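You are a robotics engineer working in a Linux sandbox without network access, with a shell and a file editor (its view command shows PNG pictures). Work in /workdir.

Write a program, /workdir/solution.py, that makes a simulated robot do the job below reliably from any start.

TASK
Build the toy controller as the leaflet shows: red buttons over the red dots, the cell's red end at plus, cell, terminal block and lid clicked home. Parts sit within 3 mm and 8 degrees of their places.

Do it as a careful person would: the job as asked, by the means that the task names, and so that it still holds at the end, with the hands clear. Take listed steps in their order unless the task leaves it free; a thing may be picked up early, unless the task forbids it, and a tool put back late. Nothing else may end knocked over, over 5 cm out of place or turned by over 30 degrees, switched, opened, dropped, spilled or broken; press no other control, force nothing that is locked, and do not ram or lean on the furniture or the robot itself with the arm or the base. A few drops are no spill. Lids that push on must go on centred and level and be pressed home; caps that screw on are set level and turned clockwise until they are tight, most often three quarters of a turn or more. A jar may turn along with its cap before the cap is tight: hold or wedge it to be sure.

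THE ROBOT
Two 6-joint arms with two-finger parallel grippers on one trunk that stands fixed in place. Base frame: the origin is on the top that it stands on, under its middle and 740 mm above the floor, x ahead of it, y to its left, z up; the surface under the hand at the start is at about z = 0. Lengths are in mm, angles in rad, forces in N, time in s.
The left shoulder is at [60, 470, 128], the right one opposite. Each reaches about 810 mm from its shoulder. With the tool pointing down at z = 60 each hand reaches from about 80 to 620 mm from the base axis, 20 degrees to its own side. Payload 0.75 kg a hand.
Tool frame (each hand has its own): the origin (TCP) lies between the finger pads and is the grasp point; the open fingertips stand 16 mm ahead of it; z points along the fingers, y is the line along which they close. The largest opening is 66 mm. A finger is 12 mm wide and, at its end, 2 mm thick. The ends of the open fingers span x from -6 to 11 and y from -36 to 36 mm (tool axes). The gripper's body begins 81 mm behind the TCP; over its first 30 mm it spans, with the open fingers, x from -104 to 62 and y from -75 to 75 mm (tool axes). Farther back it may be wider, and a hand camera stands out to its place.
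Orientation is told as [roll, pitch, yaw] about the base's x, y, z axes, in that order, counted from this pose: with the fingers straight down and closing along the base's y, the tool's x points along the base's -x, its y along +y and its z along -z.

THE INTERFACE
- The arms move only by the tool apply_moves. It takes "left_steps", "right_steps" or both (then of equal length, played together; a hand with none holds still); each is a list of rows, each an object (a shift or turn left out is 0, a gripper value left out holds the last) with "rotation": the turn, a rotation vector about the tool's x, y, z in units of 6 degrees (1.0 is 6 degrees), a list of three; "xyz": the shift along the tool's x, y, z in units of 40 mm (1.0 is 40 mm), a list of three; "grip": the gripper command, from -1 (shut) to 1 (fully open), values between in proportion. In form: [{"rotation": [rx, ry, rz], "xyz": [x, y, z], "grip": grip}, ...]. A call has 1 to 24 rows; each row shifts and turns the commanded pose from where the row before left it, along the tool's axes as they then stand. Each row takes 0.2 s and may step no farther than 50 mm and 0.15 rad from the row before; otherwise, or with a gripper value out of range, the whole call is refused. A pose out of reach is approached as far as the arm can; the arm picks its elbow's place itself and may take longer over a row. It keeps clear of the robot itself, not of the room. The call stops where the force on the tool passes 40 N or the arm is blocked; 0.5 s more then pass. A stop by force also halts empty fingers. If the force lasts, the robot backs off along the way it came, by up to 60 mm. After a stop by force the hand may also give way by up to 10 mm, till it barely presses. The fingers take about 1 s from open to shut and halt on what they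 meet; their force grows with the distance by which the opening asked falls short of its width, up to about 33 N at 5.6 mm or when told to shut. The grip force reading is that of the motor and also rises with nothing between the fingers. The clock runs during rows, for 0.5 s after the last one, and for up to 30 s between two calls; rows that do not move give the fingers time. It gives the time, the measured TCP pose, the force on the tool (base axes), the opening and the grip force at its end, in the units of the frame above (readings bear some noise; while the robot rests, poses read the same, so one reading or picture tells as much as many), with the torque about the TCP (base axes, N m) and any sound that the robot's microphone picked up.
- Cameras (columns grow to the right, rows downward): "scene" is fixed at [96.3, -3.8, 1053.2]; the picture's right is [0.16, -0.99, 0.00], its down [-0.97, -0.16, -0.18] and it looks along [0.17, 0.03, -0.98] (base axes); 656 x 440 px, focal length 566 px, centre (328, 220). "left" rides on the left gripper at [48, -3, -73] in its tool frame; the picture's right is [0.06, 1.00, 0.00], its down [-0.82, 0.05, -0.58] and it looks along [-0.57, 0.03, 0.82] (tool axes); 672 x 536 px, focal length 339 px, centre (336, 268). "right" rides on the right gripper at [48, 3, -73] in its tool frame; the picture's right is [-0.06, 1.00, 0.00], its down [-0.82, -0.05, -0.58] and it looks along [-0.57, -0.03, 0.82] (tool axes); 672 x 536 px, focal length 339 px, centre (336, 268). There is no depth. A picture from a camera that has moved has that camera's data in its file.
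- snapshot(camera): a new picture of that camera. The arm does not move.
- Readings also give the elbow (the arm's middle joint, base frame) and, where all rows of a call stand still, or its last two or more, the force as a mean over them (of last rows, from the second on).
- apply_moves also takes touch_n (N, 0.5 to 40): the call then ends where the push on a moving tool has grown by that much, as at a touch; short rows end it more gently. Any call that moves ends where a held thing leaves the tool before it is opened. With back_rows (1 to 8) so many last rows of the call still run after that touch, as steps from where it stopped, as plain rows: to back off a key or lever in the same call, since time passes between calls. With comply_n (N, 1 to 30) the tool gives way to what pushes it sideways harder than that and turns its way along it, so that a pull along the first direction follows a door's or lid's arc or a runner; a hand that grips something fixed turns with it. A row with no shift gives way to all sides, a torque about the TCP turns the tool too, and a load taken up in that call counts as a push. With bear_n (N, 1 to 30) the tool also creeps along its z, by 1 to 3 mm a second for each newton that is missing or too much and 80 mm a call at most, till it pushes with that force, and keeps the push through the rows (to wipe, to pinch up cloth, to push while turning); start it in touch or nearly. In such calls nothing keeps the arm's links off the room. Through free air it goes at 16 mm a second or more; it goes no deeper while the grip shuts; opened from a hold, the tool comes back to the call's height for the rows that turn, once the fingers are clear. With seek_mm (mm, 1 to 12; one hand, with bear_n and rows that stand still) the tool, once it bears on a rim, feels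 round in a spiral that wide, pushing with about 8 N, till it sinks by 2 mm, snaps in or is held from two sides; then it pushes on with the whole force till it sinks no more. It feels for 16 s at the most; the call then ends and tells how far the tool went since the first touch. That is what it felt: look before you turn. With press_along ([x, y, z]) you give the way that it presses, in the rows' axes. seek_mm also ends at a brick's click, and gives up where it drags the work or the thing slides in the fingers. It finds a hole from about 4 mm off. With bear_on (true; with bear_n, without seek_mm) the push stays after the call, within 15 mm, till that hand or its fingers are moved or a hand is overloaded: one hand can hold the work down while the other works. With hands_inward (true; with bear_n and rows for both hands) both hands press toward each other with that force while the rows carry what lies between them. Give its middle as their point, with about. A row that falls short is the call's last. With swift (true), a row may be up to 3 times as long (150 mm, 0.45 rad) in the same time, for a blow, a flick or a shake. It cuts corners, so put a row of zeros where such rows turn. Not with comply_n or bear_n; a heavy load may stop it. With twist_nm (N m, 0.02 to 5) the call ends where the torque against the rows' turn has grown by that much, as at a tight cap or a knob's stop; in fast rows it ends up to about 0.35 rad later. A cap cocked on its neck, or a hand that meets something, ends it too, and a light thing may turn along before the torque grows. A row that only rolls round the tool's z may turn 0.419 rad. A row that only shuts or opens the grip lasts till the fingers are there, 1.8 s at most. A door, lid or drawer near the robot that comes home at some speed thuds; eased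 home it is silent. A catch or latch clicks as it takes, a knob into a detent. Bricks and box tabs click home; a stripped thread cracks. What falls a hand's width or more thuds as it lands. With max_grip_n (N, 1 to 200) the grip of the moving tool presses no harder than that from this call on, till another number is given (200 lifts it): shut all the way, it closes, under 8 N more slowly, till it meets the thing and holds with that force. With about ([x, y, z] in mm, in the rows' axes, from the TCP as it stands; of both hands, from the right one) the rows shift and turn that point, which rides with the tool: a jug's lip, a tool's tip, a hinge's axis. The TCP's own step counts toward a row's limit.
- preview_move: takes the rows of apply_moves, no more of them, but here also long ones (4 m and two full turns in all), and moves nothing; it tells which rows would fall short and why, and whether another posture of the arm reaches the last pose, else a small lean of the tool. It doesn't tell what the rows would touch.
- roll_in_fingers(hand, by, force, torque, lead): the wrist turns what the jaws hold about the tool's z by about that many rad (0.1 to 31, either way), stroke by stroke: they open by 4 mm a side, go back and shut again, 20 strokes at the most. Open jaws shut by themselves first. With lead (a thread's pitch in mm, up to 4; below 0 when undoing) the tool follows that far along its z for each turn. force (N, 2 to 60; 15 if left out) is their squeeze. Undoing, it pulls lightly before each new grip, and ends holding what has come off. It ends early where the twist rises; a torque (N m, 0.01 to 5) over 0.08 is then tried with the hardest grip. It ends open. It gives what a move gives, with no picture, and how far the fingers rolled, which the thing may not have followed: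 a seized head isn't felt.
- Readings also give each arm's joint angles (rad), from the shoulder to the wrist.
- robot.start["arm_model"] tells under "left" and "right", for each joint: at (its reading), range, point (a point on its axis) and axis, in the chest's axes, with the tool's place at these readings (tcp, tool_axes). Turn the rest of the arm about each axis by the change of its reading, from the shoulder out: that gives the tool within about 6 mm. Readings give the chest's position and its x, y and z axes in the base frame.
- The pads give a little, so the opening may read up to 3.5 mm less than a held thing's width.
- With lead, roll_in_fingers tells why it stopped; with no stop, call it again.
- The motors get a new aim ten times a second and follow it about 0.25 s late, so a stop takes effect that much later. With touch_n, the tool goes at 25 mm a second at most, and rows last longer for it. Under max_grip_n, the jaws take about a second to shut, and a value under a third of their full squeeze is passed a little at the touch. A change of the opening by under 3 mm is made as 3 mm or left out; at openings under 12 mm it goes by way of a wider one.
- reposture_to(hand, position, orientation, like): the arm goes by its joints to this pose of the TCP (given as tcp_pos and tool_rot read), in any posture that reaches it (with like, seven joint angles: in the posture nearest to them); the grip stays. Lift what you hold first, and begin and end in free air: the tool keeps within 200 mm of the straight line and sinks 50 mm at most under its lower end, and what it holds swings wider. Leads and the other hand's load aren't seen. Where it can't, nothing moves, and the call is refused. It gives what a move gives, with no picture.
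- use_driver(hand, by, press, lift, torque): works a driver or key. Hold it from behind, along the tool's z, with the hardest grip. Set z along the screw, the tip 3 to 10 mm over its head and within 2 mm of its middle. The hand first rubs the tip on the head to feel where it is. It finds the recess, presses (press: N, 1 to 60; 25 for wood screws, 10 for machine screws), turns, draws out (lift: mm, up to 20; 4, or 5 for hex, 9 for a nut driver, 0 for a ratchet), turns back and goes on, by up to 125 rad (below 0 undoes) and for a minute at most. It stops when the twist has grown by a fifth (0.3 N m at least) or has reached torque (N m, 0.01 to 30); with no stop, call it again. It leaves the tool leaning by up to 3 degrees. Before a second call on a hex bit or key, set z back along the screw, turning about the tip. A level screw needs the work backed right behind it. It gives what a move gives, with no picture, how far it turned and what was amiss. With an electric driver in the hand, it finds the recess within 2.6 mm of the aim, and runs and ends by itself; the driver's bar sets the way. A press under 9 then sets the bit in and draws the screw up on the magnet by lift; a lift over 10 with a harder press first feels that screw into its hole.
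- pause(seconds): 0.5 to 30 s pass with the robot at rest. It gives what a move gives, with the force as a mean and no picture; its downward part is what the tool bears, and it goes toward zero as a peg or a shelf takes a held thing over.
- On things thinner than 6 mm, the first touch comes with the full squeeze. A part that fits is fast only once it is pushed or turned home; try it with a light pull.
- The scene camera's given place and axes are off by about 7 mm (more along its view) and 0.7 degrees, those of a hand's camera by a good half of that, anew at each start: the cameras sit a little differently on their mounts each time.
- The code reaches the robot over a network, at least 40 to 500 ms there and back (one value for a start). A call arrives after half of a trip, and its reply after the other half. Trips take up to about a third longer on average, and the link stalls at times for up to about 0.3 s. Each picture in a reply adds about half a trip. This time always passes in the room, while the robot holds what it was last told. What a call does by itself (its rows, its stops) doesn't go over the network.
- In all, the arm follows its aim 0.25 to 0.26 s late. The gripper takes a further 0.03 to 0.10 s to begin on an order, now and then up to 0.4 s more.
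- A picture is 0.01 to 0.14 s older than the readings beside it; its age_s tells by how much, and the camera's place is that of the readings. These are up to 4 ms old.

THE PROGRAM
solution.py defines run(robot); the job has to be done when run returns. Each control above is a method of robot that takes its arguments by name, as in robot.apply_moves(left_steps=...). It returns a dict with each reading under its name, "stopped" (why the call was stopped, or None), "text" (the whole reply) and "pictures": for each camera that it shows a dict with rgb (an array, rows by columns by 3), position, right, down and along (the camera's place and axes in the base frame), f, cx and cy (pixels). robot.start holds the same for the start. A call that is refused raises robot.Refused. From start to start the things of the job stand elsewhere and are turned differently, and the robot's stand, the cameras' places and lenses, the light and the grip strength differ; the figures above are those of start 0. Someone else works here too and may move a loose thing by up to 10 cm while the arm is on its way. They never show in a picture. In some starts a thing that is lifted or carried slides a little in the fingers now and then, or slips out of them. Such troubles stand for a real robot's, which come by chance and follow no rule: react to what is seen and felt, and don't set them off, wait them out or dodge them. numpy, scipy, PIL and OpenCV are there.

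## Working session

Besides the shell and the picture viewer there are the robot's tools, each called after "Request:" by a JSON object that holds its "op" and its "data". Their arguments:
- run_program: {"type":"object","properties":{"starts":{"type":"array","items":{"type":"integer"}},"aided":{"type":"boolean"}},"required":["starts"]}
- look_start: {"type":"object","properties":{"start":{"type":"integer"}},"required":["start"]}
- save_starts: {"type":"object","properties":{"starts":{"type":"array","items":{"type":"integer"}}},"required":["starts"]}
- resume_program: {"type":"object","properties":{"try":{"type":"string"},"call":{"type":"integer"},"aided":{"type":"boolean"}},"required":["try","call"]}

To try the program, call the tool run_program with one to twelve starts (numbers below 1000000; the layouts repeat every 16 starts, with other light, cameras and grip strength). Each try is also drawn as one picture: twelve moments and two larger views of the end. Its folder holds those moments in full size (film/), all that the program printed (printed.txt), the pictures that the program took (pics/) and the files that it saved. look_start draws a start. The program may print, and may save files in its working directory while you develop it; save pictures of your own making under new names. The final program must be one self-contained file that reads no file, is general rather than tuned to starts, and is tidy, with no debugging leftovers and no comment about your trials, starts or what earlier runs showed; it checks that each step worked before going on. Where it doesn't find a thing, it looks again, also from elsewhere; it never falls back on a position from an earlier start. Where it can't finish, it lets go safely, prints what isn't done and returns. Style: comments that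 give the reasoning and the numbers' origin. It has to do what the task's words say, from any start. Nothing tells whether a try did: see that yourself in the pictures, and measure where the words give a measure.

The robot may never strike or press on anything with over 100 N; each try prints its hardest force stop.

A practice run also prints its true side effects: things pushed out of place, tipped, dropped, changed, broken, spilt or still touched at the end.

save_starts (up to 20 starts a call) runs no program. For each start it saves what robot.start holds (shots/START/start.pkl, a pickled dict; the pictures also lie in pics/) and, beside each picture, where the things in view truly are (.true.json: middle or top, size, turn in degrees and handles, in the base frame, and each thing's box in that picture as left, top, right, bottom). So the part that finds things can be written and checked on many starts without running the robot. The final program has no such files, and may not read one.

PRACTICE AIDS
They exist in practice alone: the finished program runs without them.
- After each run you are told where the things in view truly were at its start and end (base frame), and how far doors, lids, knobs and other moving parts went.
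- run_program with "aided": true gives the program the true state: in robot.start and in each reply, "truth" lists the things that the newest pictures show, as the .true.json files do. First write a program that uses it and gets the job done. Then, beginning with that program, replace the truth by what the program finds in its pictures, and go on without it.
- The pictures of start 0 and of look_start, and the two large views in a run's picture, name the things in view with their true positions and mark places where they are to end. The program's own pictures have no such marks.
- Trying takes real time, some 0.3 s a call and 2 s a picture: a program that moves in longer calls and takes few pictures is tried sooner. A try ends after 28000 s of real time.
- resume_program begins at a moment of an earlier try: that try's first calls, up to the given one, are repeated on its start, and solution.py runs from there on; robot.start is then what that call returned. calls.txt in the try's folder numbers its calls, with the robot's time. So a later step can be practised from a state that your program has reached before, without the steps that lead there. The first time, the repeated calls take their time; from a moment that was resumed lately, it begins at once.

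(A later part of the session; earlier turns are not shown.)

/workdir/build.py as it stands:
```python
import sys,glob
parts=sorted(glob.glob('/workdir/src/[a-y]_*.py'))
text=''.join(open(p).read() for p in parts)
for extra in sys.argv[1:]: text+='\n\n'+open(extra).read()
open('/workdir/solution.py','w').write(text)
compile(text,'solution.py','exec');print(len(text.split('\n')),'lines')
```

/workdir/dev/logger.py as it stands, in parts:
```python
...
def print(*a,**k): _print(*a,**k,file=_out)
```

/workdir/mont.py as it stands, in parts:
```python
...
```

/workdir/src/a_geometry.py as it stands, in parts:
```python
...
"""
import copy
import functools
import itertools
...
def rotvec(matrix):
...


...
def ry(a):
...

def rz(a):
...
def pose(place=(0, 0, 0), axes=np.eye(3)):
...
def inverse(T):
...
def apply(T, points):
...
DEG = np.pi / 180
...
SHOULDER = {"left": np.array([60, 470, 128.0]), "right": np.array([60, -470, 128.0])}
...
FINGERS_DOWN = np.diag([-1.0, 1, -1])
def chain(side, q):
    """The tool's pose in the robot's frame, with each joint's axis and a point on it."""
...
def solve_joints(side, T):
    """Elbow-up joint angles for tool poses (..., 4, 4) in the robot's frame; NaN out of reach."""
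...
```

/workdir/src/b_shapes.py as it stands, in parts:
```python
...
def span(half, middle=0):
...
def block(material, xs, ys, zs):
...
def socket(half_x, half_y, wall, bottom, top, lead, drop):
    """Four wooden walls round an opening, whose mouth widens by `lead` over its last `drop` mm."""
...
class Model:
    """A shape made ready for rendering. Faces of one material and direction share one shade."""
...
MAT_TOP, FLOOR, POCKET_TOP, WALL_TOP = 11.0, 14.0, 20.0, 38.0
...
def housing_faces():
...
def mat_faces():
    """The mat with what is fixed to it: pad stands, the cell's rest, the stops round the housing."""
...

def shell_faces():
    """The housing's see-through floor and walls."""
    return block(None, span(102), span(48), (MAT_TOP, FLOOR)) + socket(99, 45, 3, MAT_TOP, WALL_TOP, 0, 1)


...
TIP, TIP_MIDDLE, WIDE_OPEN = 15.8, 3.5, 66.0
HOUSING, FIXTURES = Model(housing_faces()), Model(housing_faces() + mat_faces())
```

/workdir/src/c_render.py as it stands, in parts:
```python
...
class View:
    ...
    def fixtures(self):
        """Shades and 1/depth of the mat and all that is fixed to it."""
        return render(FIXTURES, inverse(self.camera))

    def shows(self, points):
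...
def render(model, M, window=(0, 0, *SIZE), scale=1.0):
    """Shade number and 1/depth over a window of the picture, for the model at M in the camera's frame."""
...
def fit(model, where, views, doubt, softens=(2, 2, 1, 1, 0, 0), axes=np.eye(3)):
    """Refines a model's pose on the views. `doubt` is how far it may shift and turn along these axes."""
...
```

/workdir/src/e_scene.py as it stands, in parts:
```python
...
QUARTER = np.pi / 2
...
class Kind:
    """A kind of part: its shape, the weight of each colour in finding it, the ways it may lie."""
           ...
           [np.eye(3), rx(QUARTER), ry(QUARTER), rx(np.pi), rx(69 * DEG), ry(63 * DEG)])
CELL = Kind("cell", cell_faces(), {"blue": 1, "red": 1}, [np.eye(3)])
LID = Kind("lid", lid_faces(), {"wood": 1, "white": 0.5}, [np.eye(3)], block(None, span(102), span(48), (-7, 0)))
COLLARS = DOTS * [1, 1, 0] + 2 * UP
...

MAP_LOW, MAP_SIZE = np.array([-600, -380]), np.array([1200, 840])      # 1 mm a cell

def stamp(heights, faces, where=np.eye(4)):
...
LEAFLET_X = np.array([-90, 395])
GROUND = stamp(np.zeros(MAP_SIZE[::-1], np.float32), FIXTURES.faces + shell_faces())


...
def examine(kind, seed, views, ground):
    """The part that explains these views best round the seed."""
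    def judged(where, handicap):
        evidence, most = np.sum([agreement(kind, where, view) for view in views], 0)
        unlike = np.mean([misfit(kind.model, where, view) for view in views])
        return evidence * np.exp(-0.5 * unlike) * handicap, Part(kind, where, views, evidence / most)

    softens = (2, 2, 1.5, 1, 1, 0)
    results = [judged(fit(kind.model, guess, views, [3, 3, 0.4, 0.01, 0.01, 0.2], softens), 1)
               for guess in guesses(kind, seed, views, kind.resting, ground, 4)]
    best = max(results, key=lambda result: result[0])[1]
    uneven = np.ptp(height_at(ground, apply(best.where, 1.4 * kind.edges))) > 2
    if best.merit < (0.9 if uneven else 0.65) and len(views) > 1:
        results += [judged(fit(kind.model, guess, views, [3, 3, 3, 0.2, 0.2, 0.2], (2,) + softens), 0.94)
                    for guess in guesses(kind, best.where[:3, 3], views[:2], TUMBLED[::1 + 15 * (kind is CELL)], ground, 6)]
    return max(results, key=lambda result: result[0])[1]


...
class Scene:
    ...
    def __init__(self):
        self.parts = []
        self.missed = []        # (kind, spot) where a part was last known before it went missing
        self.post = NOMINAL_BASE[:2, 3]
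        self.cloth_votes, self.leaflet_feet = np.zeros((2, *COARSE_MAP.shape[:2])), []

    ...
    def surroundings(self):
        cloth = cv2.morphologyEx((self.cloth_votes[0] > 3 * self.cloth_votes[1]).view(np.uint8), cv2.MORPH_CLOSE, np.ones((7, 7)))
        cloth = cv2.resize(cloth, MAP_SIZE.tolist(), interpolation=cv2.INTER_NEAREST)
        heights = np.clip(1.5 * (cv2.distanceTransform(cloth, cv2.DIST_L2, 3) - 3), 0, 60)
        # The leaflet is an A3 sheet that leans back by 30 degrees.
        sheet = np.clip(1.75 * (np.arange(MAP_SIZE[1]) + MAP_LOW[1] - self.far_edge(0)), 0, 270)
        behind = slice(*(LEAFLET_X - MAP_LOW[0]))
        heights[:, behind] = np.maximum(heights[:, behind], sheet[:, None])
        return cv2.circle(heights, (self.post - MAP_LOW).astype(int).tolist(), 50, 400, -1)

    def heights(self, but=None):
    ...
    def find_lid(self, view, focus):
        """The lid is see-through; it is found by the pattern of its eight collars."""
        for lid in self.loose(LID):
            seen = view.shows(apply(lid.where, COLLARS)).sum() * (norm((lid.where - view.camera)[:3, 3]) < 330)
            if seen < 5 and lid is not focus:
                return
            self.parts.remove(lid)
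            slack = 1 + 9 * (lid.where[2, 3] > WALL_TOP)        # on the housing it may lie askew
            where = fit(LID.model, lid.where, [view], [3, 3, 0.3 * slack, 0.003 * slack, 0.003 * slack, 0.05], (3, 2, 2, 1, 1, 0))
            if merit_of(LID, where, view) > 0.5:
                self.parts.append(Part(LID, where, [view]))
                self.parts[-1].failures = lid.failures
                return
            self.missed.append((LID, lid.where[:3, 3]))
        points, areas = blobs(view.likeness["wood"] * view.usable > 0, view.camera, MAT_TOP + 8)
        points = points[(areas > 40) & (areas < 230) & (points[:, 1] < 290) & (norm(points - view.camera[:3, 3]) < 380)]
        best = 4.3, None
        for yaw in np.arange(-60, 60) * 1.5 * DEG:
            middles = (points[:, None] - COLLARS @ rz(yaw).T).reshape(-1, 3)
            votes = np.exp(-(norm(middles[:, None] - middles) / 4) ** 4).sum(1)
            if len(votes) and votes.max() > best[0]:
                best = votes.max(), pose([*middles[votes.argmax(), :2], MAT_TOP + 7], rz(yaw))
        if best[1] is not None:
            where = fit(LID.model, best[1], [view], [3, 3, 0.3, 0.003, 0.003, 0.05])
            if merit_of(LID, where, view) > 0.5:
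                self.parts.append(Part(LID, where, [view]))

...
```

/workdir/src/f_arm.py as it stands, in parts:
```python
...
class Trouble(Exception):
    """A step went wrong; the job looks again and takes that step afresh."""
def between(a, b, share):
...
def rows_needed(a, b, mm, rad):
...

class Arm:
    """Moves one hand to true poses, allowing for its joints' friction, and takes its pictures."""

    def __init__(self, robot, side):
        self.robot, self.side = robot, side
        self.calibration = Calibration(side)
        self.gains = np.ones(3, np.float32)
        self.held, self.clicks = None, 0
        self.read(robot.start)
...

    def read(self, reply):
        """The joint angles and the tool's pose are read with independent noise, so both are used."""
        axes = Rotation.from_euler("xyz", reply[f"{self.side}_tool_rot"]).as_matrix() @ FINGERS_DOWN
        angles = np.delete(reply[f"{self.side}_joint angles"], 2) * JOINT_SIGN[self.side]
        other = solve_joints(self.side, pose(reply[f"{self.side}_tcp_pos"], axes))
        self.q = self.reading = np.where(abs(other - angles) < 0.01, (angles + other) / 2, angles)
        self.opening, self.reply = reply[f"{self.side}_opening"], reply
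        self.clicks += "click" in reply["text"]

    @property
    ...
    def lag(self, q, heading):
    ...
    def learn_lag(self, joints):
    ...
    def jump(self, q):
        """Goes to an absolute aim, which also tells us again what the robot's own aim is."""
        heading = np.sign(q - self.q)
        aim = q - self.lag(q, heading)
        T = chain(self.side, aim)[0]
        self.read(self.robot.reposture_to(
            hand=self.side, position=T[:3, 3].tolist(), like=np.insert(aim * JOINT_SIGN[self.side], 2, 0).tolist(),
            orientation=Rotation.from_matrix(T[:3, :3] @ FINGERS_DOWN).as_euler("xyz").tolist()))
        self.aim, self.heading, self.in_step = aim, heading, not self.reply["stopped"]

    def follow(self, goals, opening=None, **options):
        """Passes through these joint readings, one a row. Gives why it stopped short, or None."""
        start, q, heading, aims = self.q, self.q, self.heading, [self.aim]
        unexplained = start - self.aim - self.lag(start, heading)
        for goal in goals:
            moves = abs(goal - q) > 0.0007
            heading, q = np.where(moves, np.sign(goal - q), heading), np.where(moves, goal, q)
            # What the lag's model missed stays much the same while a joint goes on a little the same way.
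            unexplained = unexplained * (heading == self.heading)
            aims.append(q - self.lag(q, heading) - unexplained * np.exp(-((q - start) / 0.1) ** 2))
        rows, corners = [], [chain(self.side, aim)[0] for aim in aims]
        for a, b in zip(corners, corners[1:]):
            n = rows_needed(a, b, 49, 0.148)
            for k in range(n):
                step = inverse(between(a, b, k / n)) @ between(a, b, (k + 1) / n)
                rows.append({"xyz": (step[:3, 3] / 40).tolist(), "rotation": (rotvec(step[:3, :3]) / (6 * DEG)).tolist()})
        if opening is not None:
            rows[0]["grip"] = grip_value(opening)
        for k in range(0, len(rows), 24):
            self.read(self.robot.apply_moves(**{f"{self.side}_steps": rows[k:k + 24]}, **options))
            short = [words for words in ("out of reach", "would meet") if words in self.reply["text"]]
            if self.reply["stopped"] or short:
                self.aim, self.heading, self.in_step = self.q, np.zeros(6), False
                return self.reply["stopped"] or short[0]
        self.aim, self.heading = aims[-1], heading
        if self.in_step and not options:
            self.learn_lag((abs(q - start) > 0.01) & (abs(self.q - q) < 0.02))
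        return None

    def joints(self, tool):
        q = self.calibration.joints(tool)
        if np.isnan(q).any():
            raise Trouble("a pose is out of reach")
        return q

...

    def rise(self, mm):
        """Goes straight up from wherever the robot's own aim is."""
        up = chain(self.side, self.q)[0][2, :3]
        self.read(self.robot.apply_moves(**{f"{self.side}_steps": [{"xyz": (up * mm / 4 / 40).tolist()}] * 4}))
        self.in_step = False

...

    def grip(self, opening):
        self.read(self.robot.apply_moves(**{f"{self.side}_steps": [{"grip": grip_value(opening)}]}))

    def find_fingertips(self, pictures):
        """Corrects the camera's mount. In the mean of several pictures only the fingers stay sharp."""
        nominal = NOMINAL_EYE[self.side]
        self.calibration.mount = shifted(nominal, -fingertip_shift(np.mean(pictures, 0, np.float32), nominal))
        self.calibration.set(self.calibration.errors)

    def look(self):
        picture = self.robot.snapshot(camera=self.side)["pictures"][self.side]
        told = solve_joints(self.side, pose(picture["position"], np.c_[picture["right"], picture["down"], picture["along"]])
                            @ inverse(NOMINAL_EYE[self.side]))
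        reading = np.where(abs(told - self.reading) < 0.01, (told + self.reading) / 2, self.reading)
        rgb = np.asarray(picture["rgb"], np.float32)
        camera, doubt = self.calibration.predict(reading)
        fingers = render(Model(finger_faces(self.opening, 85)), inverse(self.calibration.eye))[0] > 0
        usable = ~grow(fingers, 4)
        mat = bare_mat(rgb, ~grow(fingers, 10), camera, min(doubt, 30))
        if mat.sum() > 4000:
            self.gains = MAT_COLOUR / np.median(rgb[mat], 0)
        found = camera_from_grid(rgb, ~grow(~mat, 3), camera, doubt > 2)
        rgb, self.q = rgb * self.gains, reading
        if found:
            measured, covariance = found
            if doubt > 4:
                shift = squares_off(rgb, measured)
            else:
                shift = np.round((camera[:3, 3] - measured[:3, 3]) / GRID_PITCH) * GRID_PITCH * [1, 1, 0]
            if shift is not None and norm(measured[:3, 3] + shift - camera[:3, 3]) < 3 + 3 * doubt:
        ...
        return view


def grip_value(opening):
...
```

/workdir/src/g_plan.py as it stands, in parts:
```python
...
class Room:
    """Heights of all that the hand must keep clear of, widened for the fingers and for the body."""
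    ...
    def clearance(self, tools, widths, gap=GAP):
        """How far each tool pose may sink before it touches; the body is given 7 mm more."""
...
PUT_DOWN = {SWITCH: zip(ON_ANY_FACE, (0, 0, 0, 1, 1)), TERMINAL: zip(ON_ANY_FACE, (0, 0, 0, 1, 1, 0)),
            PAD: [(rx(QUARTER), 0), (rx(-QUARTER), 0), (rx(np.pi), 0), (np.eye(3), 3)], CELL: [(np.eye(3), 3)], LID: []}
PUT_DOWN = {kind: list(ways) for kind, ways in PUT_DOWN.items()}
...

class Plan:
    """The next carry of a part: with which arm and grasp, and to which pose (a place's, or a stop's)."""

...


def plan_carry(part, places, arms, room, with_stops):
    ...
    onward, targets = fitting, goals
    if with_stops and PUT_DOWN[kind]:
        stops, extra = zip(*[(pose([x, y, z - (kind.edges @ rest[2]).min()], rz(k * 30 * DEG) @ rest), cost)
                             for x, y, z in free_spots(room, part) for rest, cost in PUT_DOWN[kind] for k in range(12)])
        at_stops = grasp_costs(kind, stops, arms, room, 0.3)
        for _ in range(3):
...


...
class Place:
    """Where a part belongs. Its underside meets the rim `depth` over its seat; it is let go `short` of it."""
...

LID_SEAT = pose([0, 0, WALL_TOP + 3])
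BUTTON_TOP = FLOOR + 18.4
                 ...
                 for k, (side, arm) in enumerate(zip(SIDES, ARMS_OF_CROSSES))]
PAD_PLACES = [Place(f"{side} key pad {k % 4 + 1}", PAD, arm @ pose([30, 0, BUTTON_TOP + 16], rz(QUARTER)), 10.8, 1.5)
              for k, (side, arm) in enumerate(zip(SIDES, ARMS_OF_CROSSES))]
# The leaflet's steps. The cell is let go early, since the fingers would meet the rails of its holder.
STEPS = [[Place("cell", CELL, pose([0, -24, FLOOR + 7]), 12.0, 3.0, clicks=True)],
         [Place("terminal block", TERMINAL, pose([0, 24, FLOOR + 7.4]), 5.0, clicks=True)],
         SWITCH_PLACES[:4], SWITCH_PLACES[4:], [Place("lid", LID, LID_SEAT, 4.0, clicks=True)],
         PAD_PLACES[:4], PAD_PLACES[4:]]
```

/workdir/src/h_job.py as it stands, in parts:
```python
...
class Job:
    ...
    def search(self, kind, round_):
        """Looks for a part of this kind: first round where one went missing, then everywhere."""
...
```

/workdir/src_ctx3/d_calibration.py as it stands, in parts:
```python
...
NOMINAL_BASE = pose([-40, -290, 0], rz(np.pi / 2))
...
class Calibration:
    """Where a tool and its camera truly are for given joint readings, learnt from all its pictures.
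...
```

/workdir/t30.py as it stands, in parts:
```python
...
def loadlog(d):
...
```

```bash
cd /workdir && cp -r src src_ctx4 && cat > dev/probe.py <<'E'
import re
def run(robot):
    arm=Arm(robot,'left');home=solve_joints('left',pose([300,400,150],rz(-0.28)@FINGERS_DOWN));arm.jump(home)
    T0=chain('left',arm.aim)[0];shown=0
    for az in (-40,):
      for z in (15,60,110):
        for lean in (0,-25,25,45):
          out=[]
          for yaw in range(-135,181,45):
            a=az*DEG;R=rz(a)@ry(lean*DEG)@rz(yaw*DEG)@FINGERS_DOWN
            Ts=[T0]+[pose(SHOULDER['left']*[1,1,0]+[r*np.cos(a),r*np.sin(a),z],R) for r in range(260,50,-10)]
            rows=[{'xyz':((inverse(p)@q)[:3,3]/40).tolist(),'rotation':(rotvec((inverse(p)@q)[:3,:3])/(6*DEG)).tolist()} for p,q in zip(Ts,Ts[1:])]
            try: t=robot.preview_move(left_steps=rows)['text']
            except robot.Refused as e: t='REF '+str(e)
            if shown<3: print(t[:700]);shown+=1
            m=re.search(r'[Rr]ows? (\d+)',t)
            out.append('%s%s'%(270-10*int(m.group(1)) if m else '-','B' if 'body' in t else ''))
          print(az,z,lean,out)
E
python3 build.py dev/probe.py
```

```text
1849 lines
```

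Request:
{"op": "run_program", "data": {"starts": [11], "aided": true}}

```text
start 11: the program ran to its end; ended at 23 s after 97 calls; force stops 0; side effects: none; picture: runs/014_start11/film.png
truly, at the start (base frame, mm): large micro switch middle [226.0, 368.0, 9.0], turned 4.0 degrees; large micro switch middle [172.0, 213.0, 9.0], turned -129.0 degrees; large micro switch middle [214.0, 157.0, 20.0], turned 17.0 degrees; large micro switch middle [180.0, 378.0, 9.0], turned 155.0 degrees; large micro switch middle [484.0, 304.0, 20.0], turned 3.0 degrees; large micro switch middle [373.0, 208.0, 20.0], turned 123.0 degrees; large micro switch middle [496.0, 273.0, 20.0], turned -25.0 degrees; large micro switch middle [489.0, 216.0, 20.0], turned 162.0 degrees; wooden key pad middle [284.0, -258.0, 21.0], turned -160.0 degrees; wooden key pad middle [489.0, -154.0, 21.0], turned 54.0 degrees; wooden key pad middle [442.0, -198.0, 21.0], turned 150.0 degrees; wooden key pad middle [296.0, -197.0, 21.0], turned 86.0 degrees; wooden key pad middle [436.0, -307.0, 21.0], turned 130.0 degrees; wooden key pad middle [367.0, -363.0, 10.0], turned 129.0 degrees; wooden key pad middle [401.0, -196.0, 21.0], turned 60.0 degrees; wooden key pad middle [366.0, -247.0, 21.0], turned 175.0 degrees
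truly, at the end (base frame, mm): large micro switch middle [226.0, 368.0, 9.0], turned 4.0 degrees; large micro switch middle [172.0, 213.0, 9.0], turned -129.0 degrees; large micro switch middle [214.0, 157.0, 20.0], turned 17.0 degrees; large micro switch middle [180.0, 378.0, 9.0], turned 155.0 degrees; large micro switch middle [484.0, 304.0, 20.0], turned 3.0 degrees; large micro switch middle [373.0, 208.0, 20.0], turned 123.0 degrees; large micro switch middle [496.0, 273.0, 20.0], turned -25.0 degrees; large micro switch middle [489.0, 216.0, 20.0], turned 162.0 degrees; wooden key pad middle [284.0, -258.0, 21.0], turned -160.0 degrees; wooden key pad middle [489.0, -154.0, 21.0], turned 54.0 degrees; wooden key pad middle [442.0, -198.0, 21.0], turned 150.0 degrees; wooden key pad middle [296.0, -197.0, 21.0], turned 86.0 degrees; wooden key pad middle [436.0, -307.0, 21.0], turned 130.0 degrees; wooden key pad middle [367.0, -363.0, 10.0], turned 129.0 degrees; wooden key pad middle [401.0, -196.0, 21.0], turned 60.0 degrees; wooden key pad middle [366.0, -247.0, 21.0], turned 175.0 degrees
left hand would fall short: row 10, 11, 12, 13, 14, 15, 16, 17, 18, 19, 20, 21 (row 10: the arm would meet the robot's body; short by 7.0 mm and 0.0 rad; no clear posture reaches the last pose from here)
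left hand would fall short: row 10, 11, 12, 13, 14, 15, 16, 17, 18, 19, 20, 21 (row 10: the arm would meet the robot's body; short by 9.0 mm and 0.0 rad; no clear posture reaches the last pose from here)
left hand would fall short: row 10, 11, 12, 13, 14, 15, 16, 17, 18, 19, 20, 21 (row 10: the arm would meet the robot's body; short by 5.0 mm and 0.0 rad; no clear posture reaches the last pose from here)
-40 15 0 ['170B', '170B', '170B', '130B', '170B', '170B', '170B', '260']
-40 15 -25 ['210B', '220B', '200B', '200B', '200B', '220B', '220B', '260B']
-40 15 25 ['140B', '150B', '140B', '110B', '140B', '150B', '140B', '260']
-40 15 45 ['130B', '140B', '140B', '100B', '140B', '140B', '130B', '260']
-40 60 0 ['160B', '160B', '150B', '120B', '150B', '160B', '150B', '260']
-40 60 -25 ['180B', '190B', '180B', '140B', '180B', '190B', '180B', '250']
-40 60 25 ['140B', '150B', '140B', '120B', '140B', '150B', '140B', '260']
-40 60 45 ['140B', '150B', '140B', '120B', '140B', '150B', '140B', '260']
-40 110 0 ['80B', '90B', '90B', '60B', '90B', '100B', '90B', '260']
-40 110 -25 ['120B', '140B', '130B', '80B', '130B', '140B', '120B', '250']
-40 110 25 ['90B', '90B', '90B', '70B', '90B', '90B', '90B', '260']
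-40 110 45 ['100B', '100B', '100B', '70B', '100B', '100B', '100B', '260']
```

```bash
cd /workdir && export OMP_NUM_THREADS=1 OPENBLAS_NUM_THREADS=1 && cat > t39.py <<'E'
exec(open('lib0.py').read())
data={(15,0):[170,170,170,130,170,170,170],(15,-25):[210,220,200,200,200,220,220],(15,25):[140,150,140,110,140,150,140],(15,45):[130,140,140,100,140,140,130],
(60,0):[160,160,150,120,150,160,150],(60,-25):[180,190,180,140,180,190,180],(60,25):[140,150,140,120,140,150,140],(60,45):[140,150,140,120,140,150,140],
(110,0):[80,90,90,60,90,100,90],(110,-25):[120,140,130,80,130,140,120],(110,25):[90,90,90,70,90,90,90],(110,45):[100,100,100,70,100,100,100]}
for R1,H1,R2,H2,op in ((110,95,70,140,66),(110,95,70,140,20),(120,95,80,140,20)):
    h=np.zeros(MAP_SIZE[::-1],np.float32);c=(-MAP_LOW).tolist();cv2.circle(h,c,R1,H1,-1);cv2.circle(h,c,R2,H2,-1);room=Room(h);print(R1,H1,R2,H2,op)
    for (z,lean),d in data.items():
        out=[]
        for yaw in range(-135,136,45):
            rs=np.arange(260,50,-5);T=np.array([pose([r,0,z+40*0],ry(lean*DEG)@rz(yaw*DEG)@FINGERS_DOWN) for r in rs])
            cl=room.clearance(T,op,0);out.append(int(rs[np.argmax(cl<min(-1,cl[0]-1))]))
        print(z,lean,np.array(out)-d)
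E
python3 t39.py
```

```text
110 95 70 140 66
15 0 [55 25 20 50 20 20 55]
15 -25 [40 15 15 20 15 15 30]
15 25 [-5 -5  0  5  0 -5 -5]
15 45 [ 5  5  0 20  0  5  5]
60 0 [25 -5  5 20  5 -5 35]
60 -25 [70  5 10 40 10  5 70]
60 25 [-5 -5  0 -5  0 -5 -5]
60 45 [-5 -5  0  0  0 -5 -5]
110 0 [25 25 25 15 25 15 15]
110 -25 [85  0 10 25 10  0 85]
110 25 [ 5 15 10  5 10 15  5]
110 45 [0 5 0 5 0 5 0]
110 95 70 140 20
15 0 [55 25 20 50 20 20 55]
15 -25 [40 15 20 20 20 15 30]
15 25 [  0 -25 -10  10 -10 -25   0]
15 45 [ -5 -10 -10  25 -10 -10  -5]
60 0 [ 25  -5  -5  20  -5 -10  35]
60 -25 [70  5 -5 40 -5  5 70]
60 25 [-15 -25 -10   0 -10 -25 -15]
60 45 [-15 -20 -10   5 -10 -20 -15]
110 0 [10  5 10 25 10 -5  0]
110 -25 [ 85 -25  -5  30  -5 -25  85]
110 25 [20 15 20 10 20 15 20]
110 45 [15 10 15 15 15 10 15]
120 95 80 140 20
15 0 [65 35 30 60 30 30 65]
15 -25 [10 25 30 30 30 25  0]
15 25 [ 10 -15   0  20   0 -15  10]
15 45 [ 5  0  0 35  0  0  5]
60 0 [35  5  5 30  5  0 45]
60 -25 [40 15  5 50  5 15 40]
60 25 [ -5 -15   0  10   0 -15  -5]
60 45 [ -5 -10   0  15   0 -10  -5]
110 0 [20 15 20 35 20  5 10]
110 -25 [100 -15   5  40   5 -15 100]
110 25 [30 25 30 20 30 25 30]
110 45 [25 20 25 25 25 20 25]
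```

```bash
cd /workdir && export OMP_NUM_THREADS=1 OPENBLAS_NUM_THREADS=1
python3 - <<'E'
exec(open('t30.py').read())
L,V=loadlog('013_start4');seen=0
for n,k,r in L:
    t=r.get('text','')
    if n=='snapshot' and not seen: print('SNAP:',t[:400]);print([x for x in r]);seen=1
    if 'heard' in t: print(n,[l for l in t.split('\n') if 'heard' in l],[ (x,r[x]) for x in r if 'sound' in x or 'heard' in x])
E
```

```text
SNAP: taken
['stopped', 'text', 'taken', 'truth']
apply_moves ['heard: snap'] [('heard', 'snap')]
```

```bash
cd /workdir && export OMP_NUM_THREADS=1 OPENBLAS_NUM_THREADS=1 && cat > /tmp/ed.py <<'E'
def sub(path,*pairs):
    p='/workdir/'+path;s=open(p).read()
    for a,b in zip(pairs[::2],pairs[1::2]):
        assert s.count(a)==1,(path,s.count(a),a[:80]);s=s.replace(a,b)
    open(p,'w').write(s)
def between_marks(path,a,b,new):
    p='/workdir/'+path;s=open(p).read();i=s.index(a);j=s.index(b,i) if b else len(s)
    open(p,'w').write(s[:i]+new+s[j:])
E
cp /tmp/ed.py ed.py && python3 - <<'E'
from ed import *
sub('src/b_shapes.py',
'''def shell_faces():
    """The housing's see-through floor and walls."""
    return block(None, span(102), span(48), (MAT_TOP, FLOOR)) + socket(99, 45, 3, MAT_TOP, WALL_TOP, 0, 1)
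''','''def wall_faces():
    """The housing's walls, which tint what lies behind them."""
    return socket(99, 45, 3, MAT_TOP, WALL_TOP, 0, 1)
''',
'''HOUSING, FIXTURES = Model(housing_faces()), Model(housing_faces() + mat_faces())''',
'''HOUSING, FIXTURES, WALLS = Model(housing_faces()), Model(housing_faces() + mat_faces()), Model(wall_faces())''')
sub('src/c_render.py',
'''        return render(FIXTURES, inverse(self.camera))
''','''        shades, nearness = render(FIXTURES, inverse(self.camera))
        return shades, np.maximum(nearness, render(WALLS, inverse(self.camera))[1])
''')
sub('src/e_scene.py',
'''GROUND = stamp(np.zeros(MAP_SIZE[::-1], np.float32), FIXTURES.faces + shell_faces())''',
'''GROUND = stamp(np.zeros(MAP_SIZE[::-1], np.float32),
               FIXTURES.faces + WALLS.faces + block(None, span(102), span(48), (MAT_TOP, FLOOR)))''',
'''block(None, span(102), span(48), (-7, 0)))''','''block(None, span(102), span(48), (-LID_HEIGHT, 0)))''',
'''CELL = Kind("cell"''','''LID_HEIGHT = 8.5        # plate and lip
CELL = Kind("cell"''',
'''pose([*middles[votes.argmax(), :2], MAT_TOP + 7], rz(yaw))''','''pose([*middles[votes.argmax(), :2], MAT_TOP + LID_HEIGHT], rz(yaw))''',
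'''view.camera, MAT_TOP + 8)''','''view.camera, MAT_TOP + LID_HEIGHT + 1)''',
'''            slack = 1 + 9 * (lid.where[2, 3] > WALL_TOP)        # on the housing it may lie askew
            where = fit(LID.model, lid.where, [view], [3, 3, 0.3 * slack, 0.003 * slack, 0.003 * slack, 0.05], (3, 2, 2, 1, 1, 0))
''','''            where = fit(LID.model, lid.where, [view], [3, 3, 1, 0.01, 0.01, 0.05], (3, 2, 2, 1, 1, 0))
''',
'''[3, 3, 0.4, 0.01, 0.01, 0.2], softens), 1)''','''[3, 3, 0.05, 0.002, 0.002, 0.2], softens), 1)''',
'''        self.post = NOMINAL_BASE[:2, 3]
''','''        self.base = NOMINAL_BASE
''',
'''        return cv2.circle(heights, (self.post - MAP_LOW).astype(int).tolist(), 50, 400, -1)
''','''        # The camera's post and the arms' feet, with the berth that the robot itself gives them.
        for middle, radius, height in [(np.zeros(3), 50, 400)] + [(shoulder, *size) for shoulder in SHOULDER.values()
                                                                  for size in ((112, 95), (70, 140))]:
            cv2.circle(heights, (apply(self.base, middle)[:2] - MAP_LOW).astype(int).tolist(), radius, height, -1)
        return heights
''',
'''MAP_LOW, MAP_SIZE = np.array([-600, -380]), np.array([1200, 840])''','''MAP_LOW, MAP_SIZE = np.array([-660, -380]), np.array([1320, 840])''')
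sub('src/g_plan.py',
'''LID_SEAT = pose([0, 0, WALL_TOP + 3])''','''LID_SEAT = pose([0, 0, WALL_TOP + 2])''',
'''rz(QUARTER)), 10.8, 1.5)''','''rz(QUARTER)), 9.8, 1.5)''',
'''Place("lid", LID, LID_SEAT, 4.0, clicks=True)''','''Place("lid", LID, LID_SEAT, LID_HEIGHT - 2, clicks=True)''',
'''pose([0, -24, FLOOR + 7]), 12.0, 3.0''','''pose([0, -24, FLOOR + 7]), 11.0, 3.0''',
'''class Plan:''','''def stops_for(part, room):
    """The poses in which a part may be put down, and their extra costs."""
    kind = part.kind
    ways = [(pose([x, y, z - (kind.edges @ rest[2]).min()], rz(k * 30 * DEG) @ rest), cost)
            for x, y, z in free_spots(room, part) for rest, cost in PUT_DOWN[kind] for k in range(12)]
    return [stop for stop, _ in ways], np.array([cost for _, cost in ways])


class Plan:''',
'''    if with_stops and PUT_DOWN[kind]:
        stops, extra = zip(*[(pose([x, y, z - (kind.edges @ rest[2]).min()], rz(k * 30 * DEG) @ rest), cost)
                             for x, y, z in free_spots(room, part) for rest, cost in PUT_DOWN[kind] for k in range(12)])
''','''    stops, extra = stops_for(part, room) if with_stops else ([], None)
    if stops:
''')

between_marks('src/f_arm.py','class Arm:','    def read(self, reply):','''class Link:
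    """The robot's controls, with refusals turned into trouble and the clicks that it hears counted."""

    def __init__(self, robot):
        self.robot, self.start, self.clicks = robot, robot.start, 0

    def call(self, control, **arguments):
        try:
            reply = getattr(self.robot, control)(**arguments)
        except self.robot.Refused as refusal:
            raise Trouble(f"the robot refused a move: {refusal}") from None
        self.clicks += any(sound in str(reply.get("heard")) for sound in ("snap", "click"))
        return reply


# How far each joint's aim must lie beyond its reading for each N mm that it is to press with (rad).
JOINT_GIVE = np.array([10, 4.3, 4.3, 12, 10, 45]) / 1e6


class Arm:
    """Moves one hand to true poses, allowing for its joints' friction, and takes its pictures."""

    def __init__(self, link, side):
        self.link, self.side = link, side
        self.calibration = Calibration(side)
        self.gains = np.ones(3, np.float32)
        self.held = None
        self.read(link.start)
        self.aim, self.heading, self.in_step = self.q, np.zeros(6), False
        # Each joint comes to rest off its aim by: bias + give * load - friction * way it last went.
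        self.lag_terms = np.c_[[0, 1, 1.5, 0, 0, 0], [0, 2.5, 2.4, 0, 2.3, 0], [5, 11, 8.8, 2.2, 3, 4.8]] / 1000
        self.lag_doubt = np.array([np.diag([0.003, 0.001, 0.3 * friction]) ** 2 for friction in self.lag_terms[:, 2]])

''')
sub('src/f_arm.py',
'''        self.opening, self.reply = reply[f"{self.side}_opening"], reply
        self.clicks += "click" in reply["text"]
''','''        self.opening, self.reply = reply[f"{self.side}_opening"], reply
''',
'''        self.read(self.robot.reposture_to(
            hand=self.side,''','''        self.read(self.link.call(
            "reposture_to", hand=self.side,''',
'''        picture = self.robot.snapshot(camera=self.side)''','''        picture = self.link.call("snapshot", camera=self.side)''',
'''MAT_COLOUR / np.median(rgb[mat], 0)''','''MAT_COLOUR / np.maximum(np.median(rgb[mat], 0), 10)''')
between_marks('src/f_arm.py','    def follow(self','    def joints(self, tool):','''    def play(self, aims, opening=None):
        """Sends the rows that lead from the present aim through these. Gives why they stopped short, or None."""
        rows, corners = [], [chain(self.side, aim)[0] for aim in [self.aim] + aims]
        for a, b in zip(corners, corners[1:]):
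            n = rows_needed(a, b, 49, 0.148)
            for k in range(n):
                step = inverse(between(a, b, k / n)) @ between(a, b, (k + 1) / n)
                rows.append({"xyz": (step[:3, 3] / 40).tolist(), "rotation": (rotvec(step[:3, :3]) / (6 * DEG)).tolist()})
        if opening is not None:
            rows[0]["grip"] = grip_value(opening)
        for k in range(0, len(rows), 24):
            self.read(self.link.call("apply_moves", **{f"{self.side}_steps": rows[k:k + 24]}))
            short = [words for words in ("out of reach", "would meet") if words in self.reply["text"]]
            if self.reply["stopped"] or short:
                self.aim, self.heading, self.in_step = self.q, np.zeros(6), False
                return self.reply["stopped"] or short[0]
        self.aim = aims[-1]
        return None

    def follow(self, goals, opening=None, onward=False, free=True):
        """Passes through these joint readings, one a row. Gives why it stopped short, or None.

        `onward` is for a short move that goes on from the last one, and `free` for one that touches nothing.
        """
        if not self.in_step:
            with contextlib.suppress(Trouble):
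                self.jump(self.q)
        start, q, heading, aims = self.q, self.q, self.heading, []
        # What the lag's model missed stays much the same while a joint goes on a little the same way.
        unexplained = onward * (start - self.aim - self.lag(start, heading))
        for goal in goals:
            moves = abs(goal - q) > 0.0007
            heading, q = np.where(moves, np.sign(goal - q), heading), np.where(moves, goal, q)
            unexplained = unexplained * (heading == self.heading)
            aims.append(q - self.lag(q, heading) - unexplained * np.exp(-((q - start) / 0.1) ** 2))
        why = self.play(aims, opening)
        if not why:
            self.heading = heading
            if self.in_step and free:
                self.learn_lag((abs(q - start) > 0.01) & (abs(self.q - q) < 0.02))
        return why

    def bear(self, point, forces):
        """Presses at a point with these forces (N), one a row, and lets up again.

        The soft joints act as springs, so an aim beyond the touch sets the force and its direction.
        The robot's own bear_n only sets the downward part, and shoves sideways half as hard.
        """
        _, axes, at = chain(self.side, self.q)
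        base = self.calibration.base
        levers = np.cross(axes, apply(inverse(base), point) - at) @ base[:3, :3].T
        if not self.follow([self.q + JOINT_GIVE * (levers @ force) for force in forces], free=False):
            self.heading = np.zeros(6)
            self.play([self.q - self.lag(self.q, self.heading)])

''')
between_marks('src/f_arm.py','    def rise(self','    def find_fingertips','''    def grip(self, opening):
        self.read(self.link.call("apply_moves", **{f"{self.side}_steps": [{"grip": grip_value(opening)}]}))

''')
sub('src/a_geometry.py','import copy\n','import contextlib\nimport copy\n')
E
grep -n "shell_faces\|\.post\|\.robot\b" src/*.py slib.py t2*.py
```

```text
src/f_arm.py:22:        self.robot, self.start, self.clicks = robot, robot.start, 0
src/f_arm.py:26:            reply = getattr(self.robot, control)(**arguments)
src/f_arm.py:27:        except self.robot.Refused as refusal:
src/h_job.py:33:        self.robot, self.scene = robot, Scene()
src/h_job.py:116:                self.scene.post = arm.calibration.base[:2, 3]
src/h_job.py:379:            arm.find_fingertips([self.robot.start["pictures"][arm.side]["rgb"]])
```

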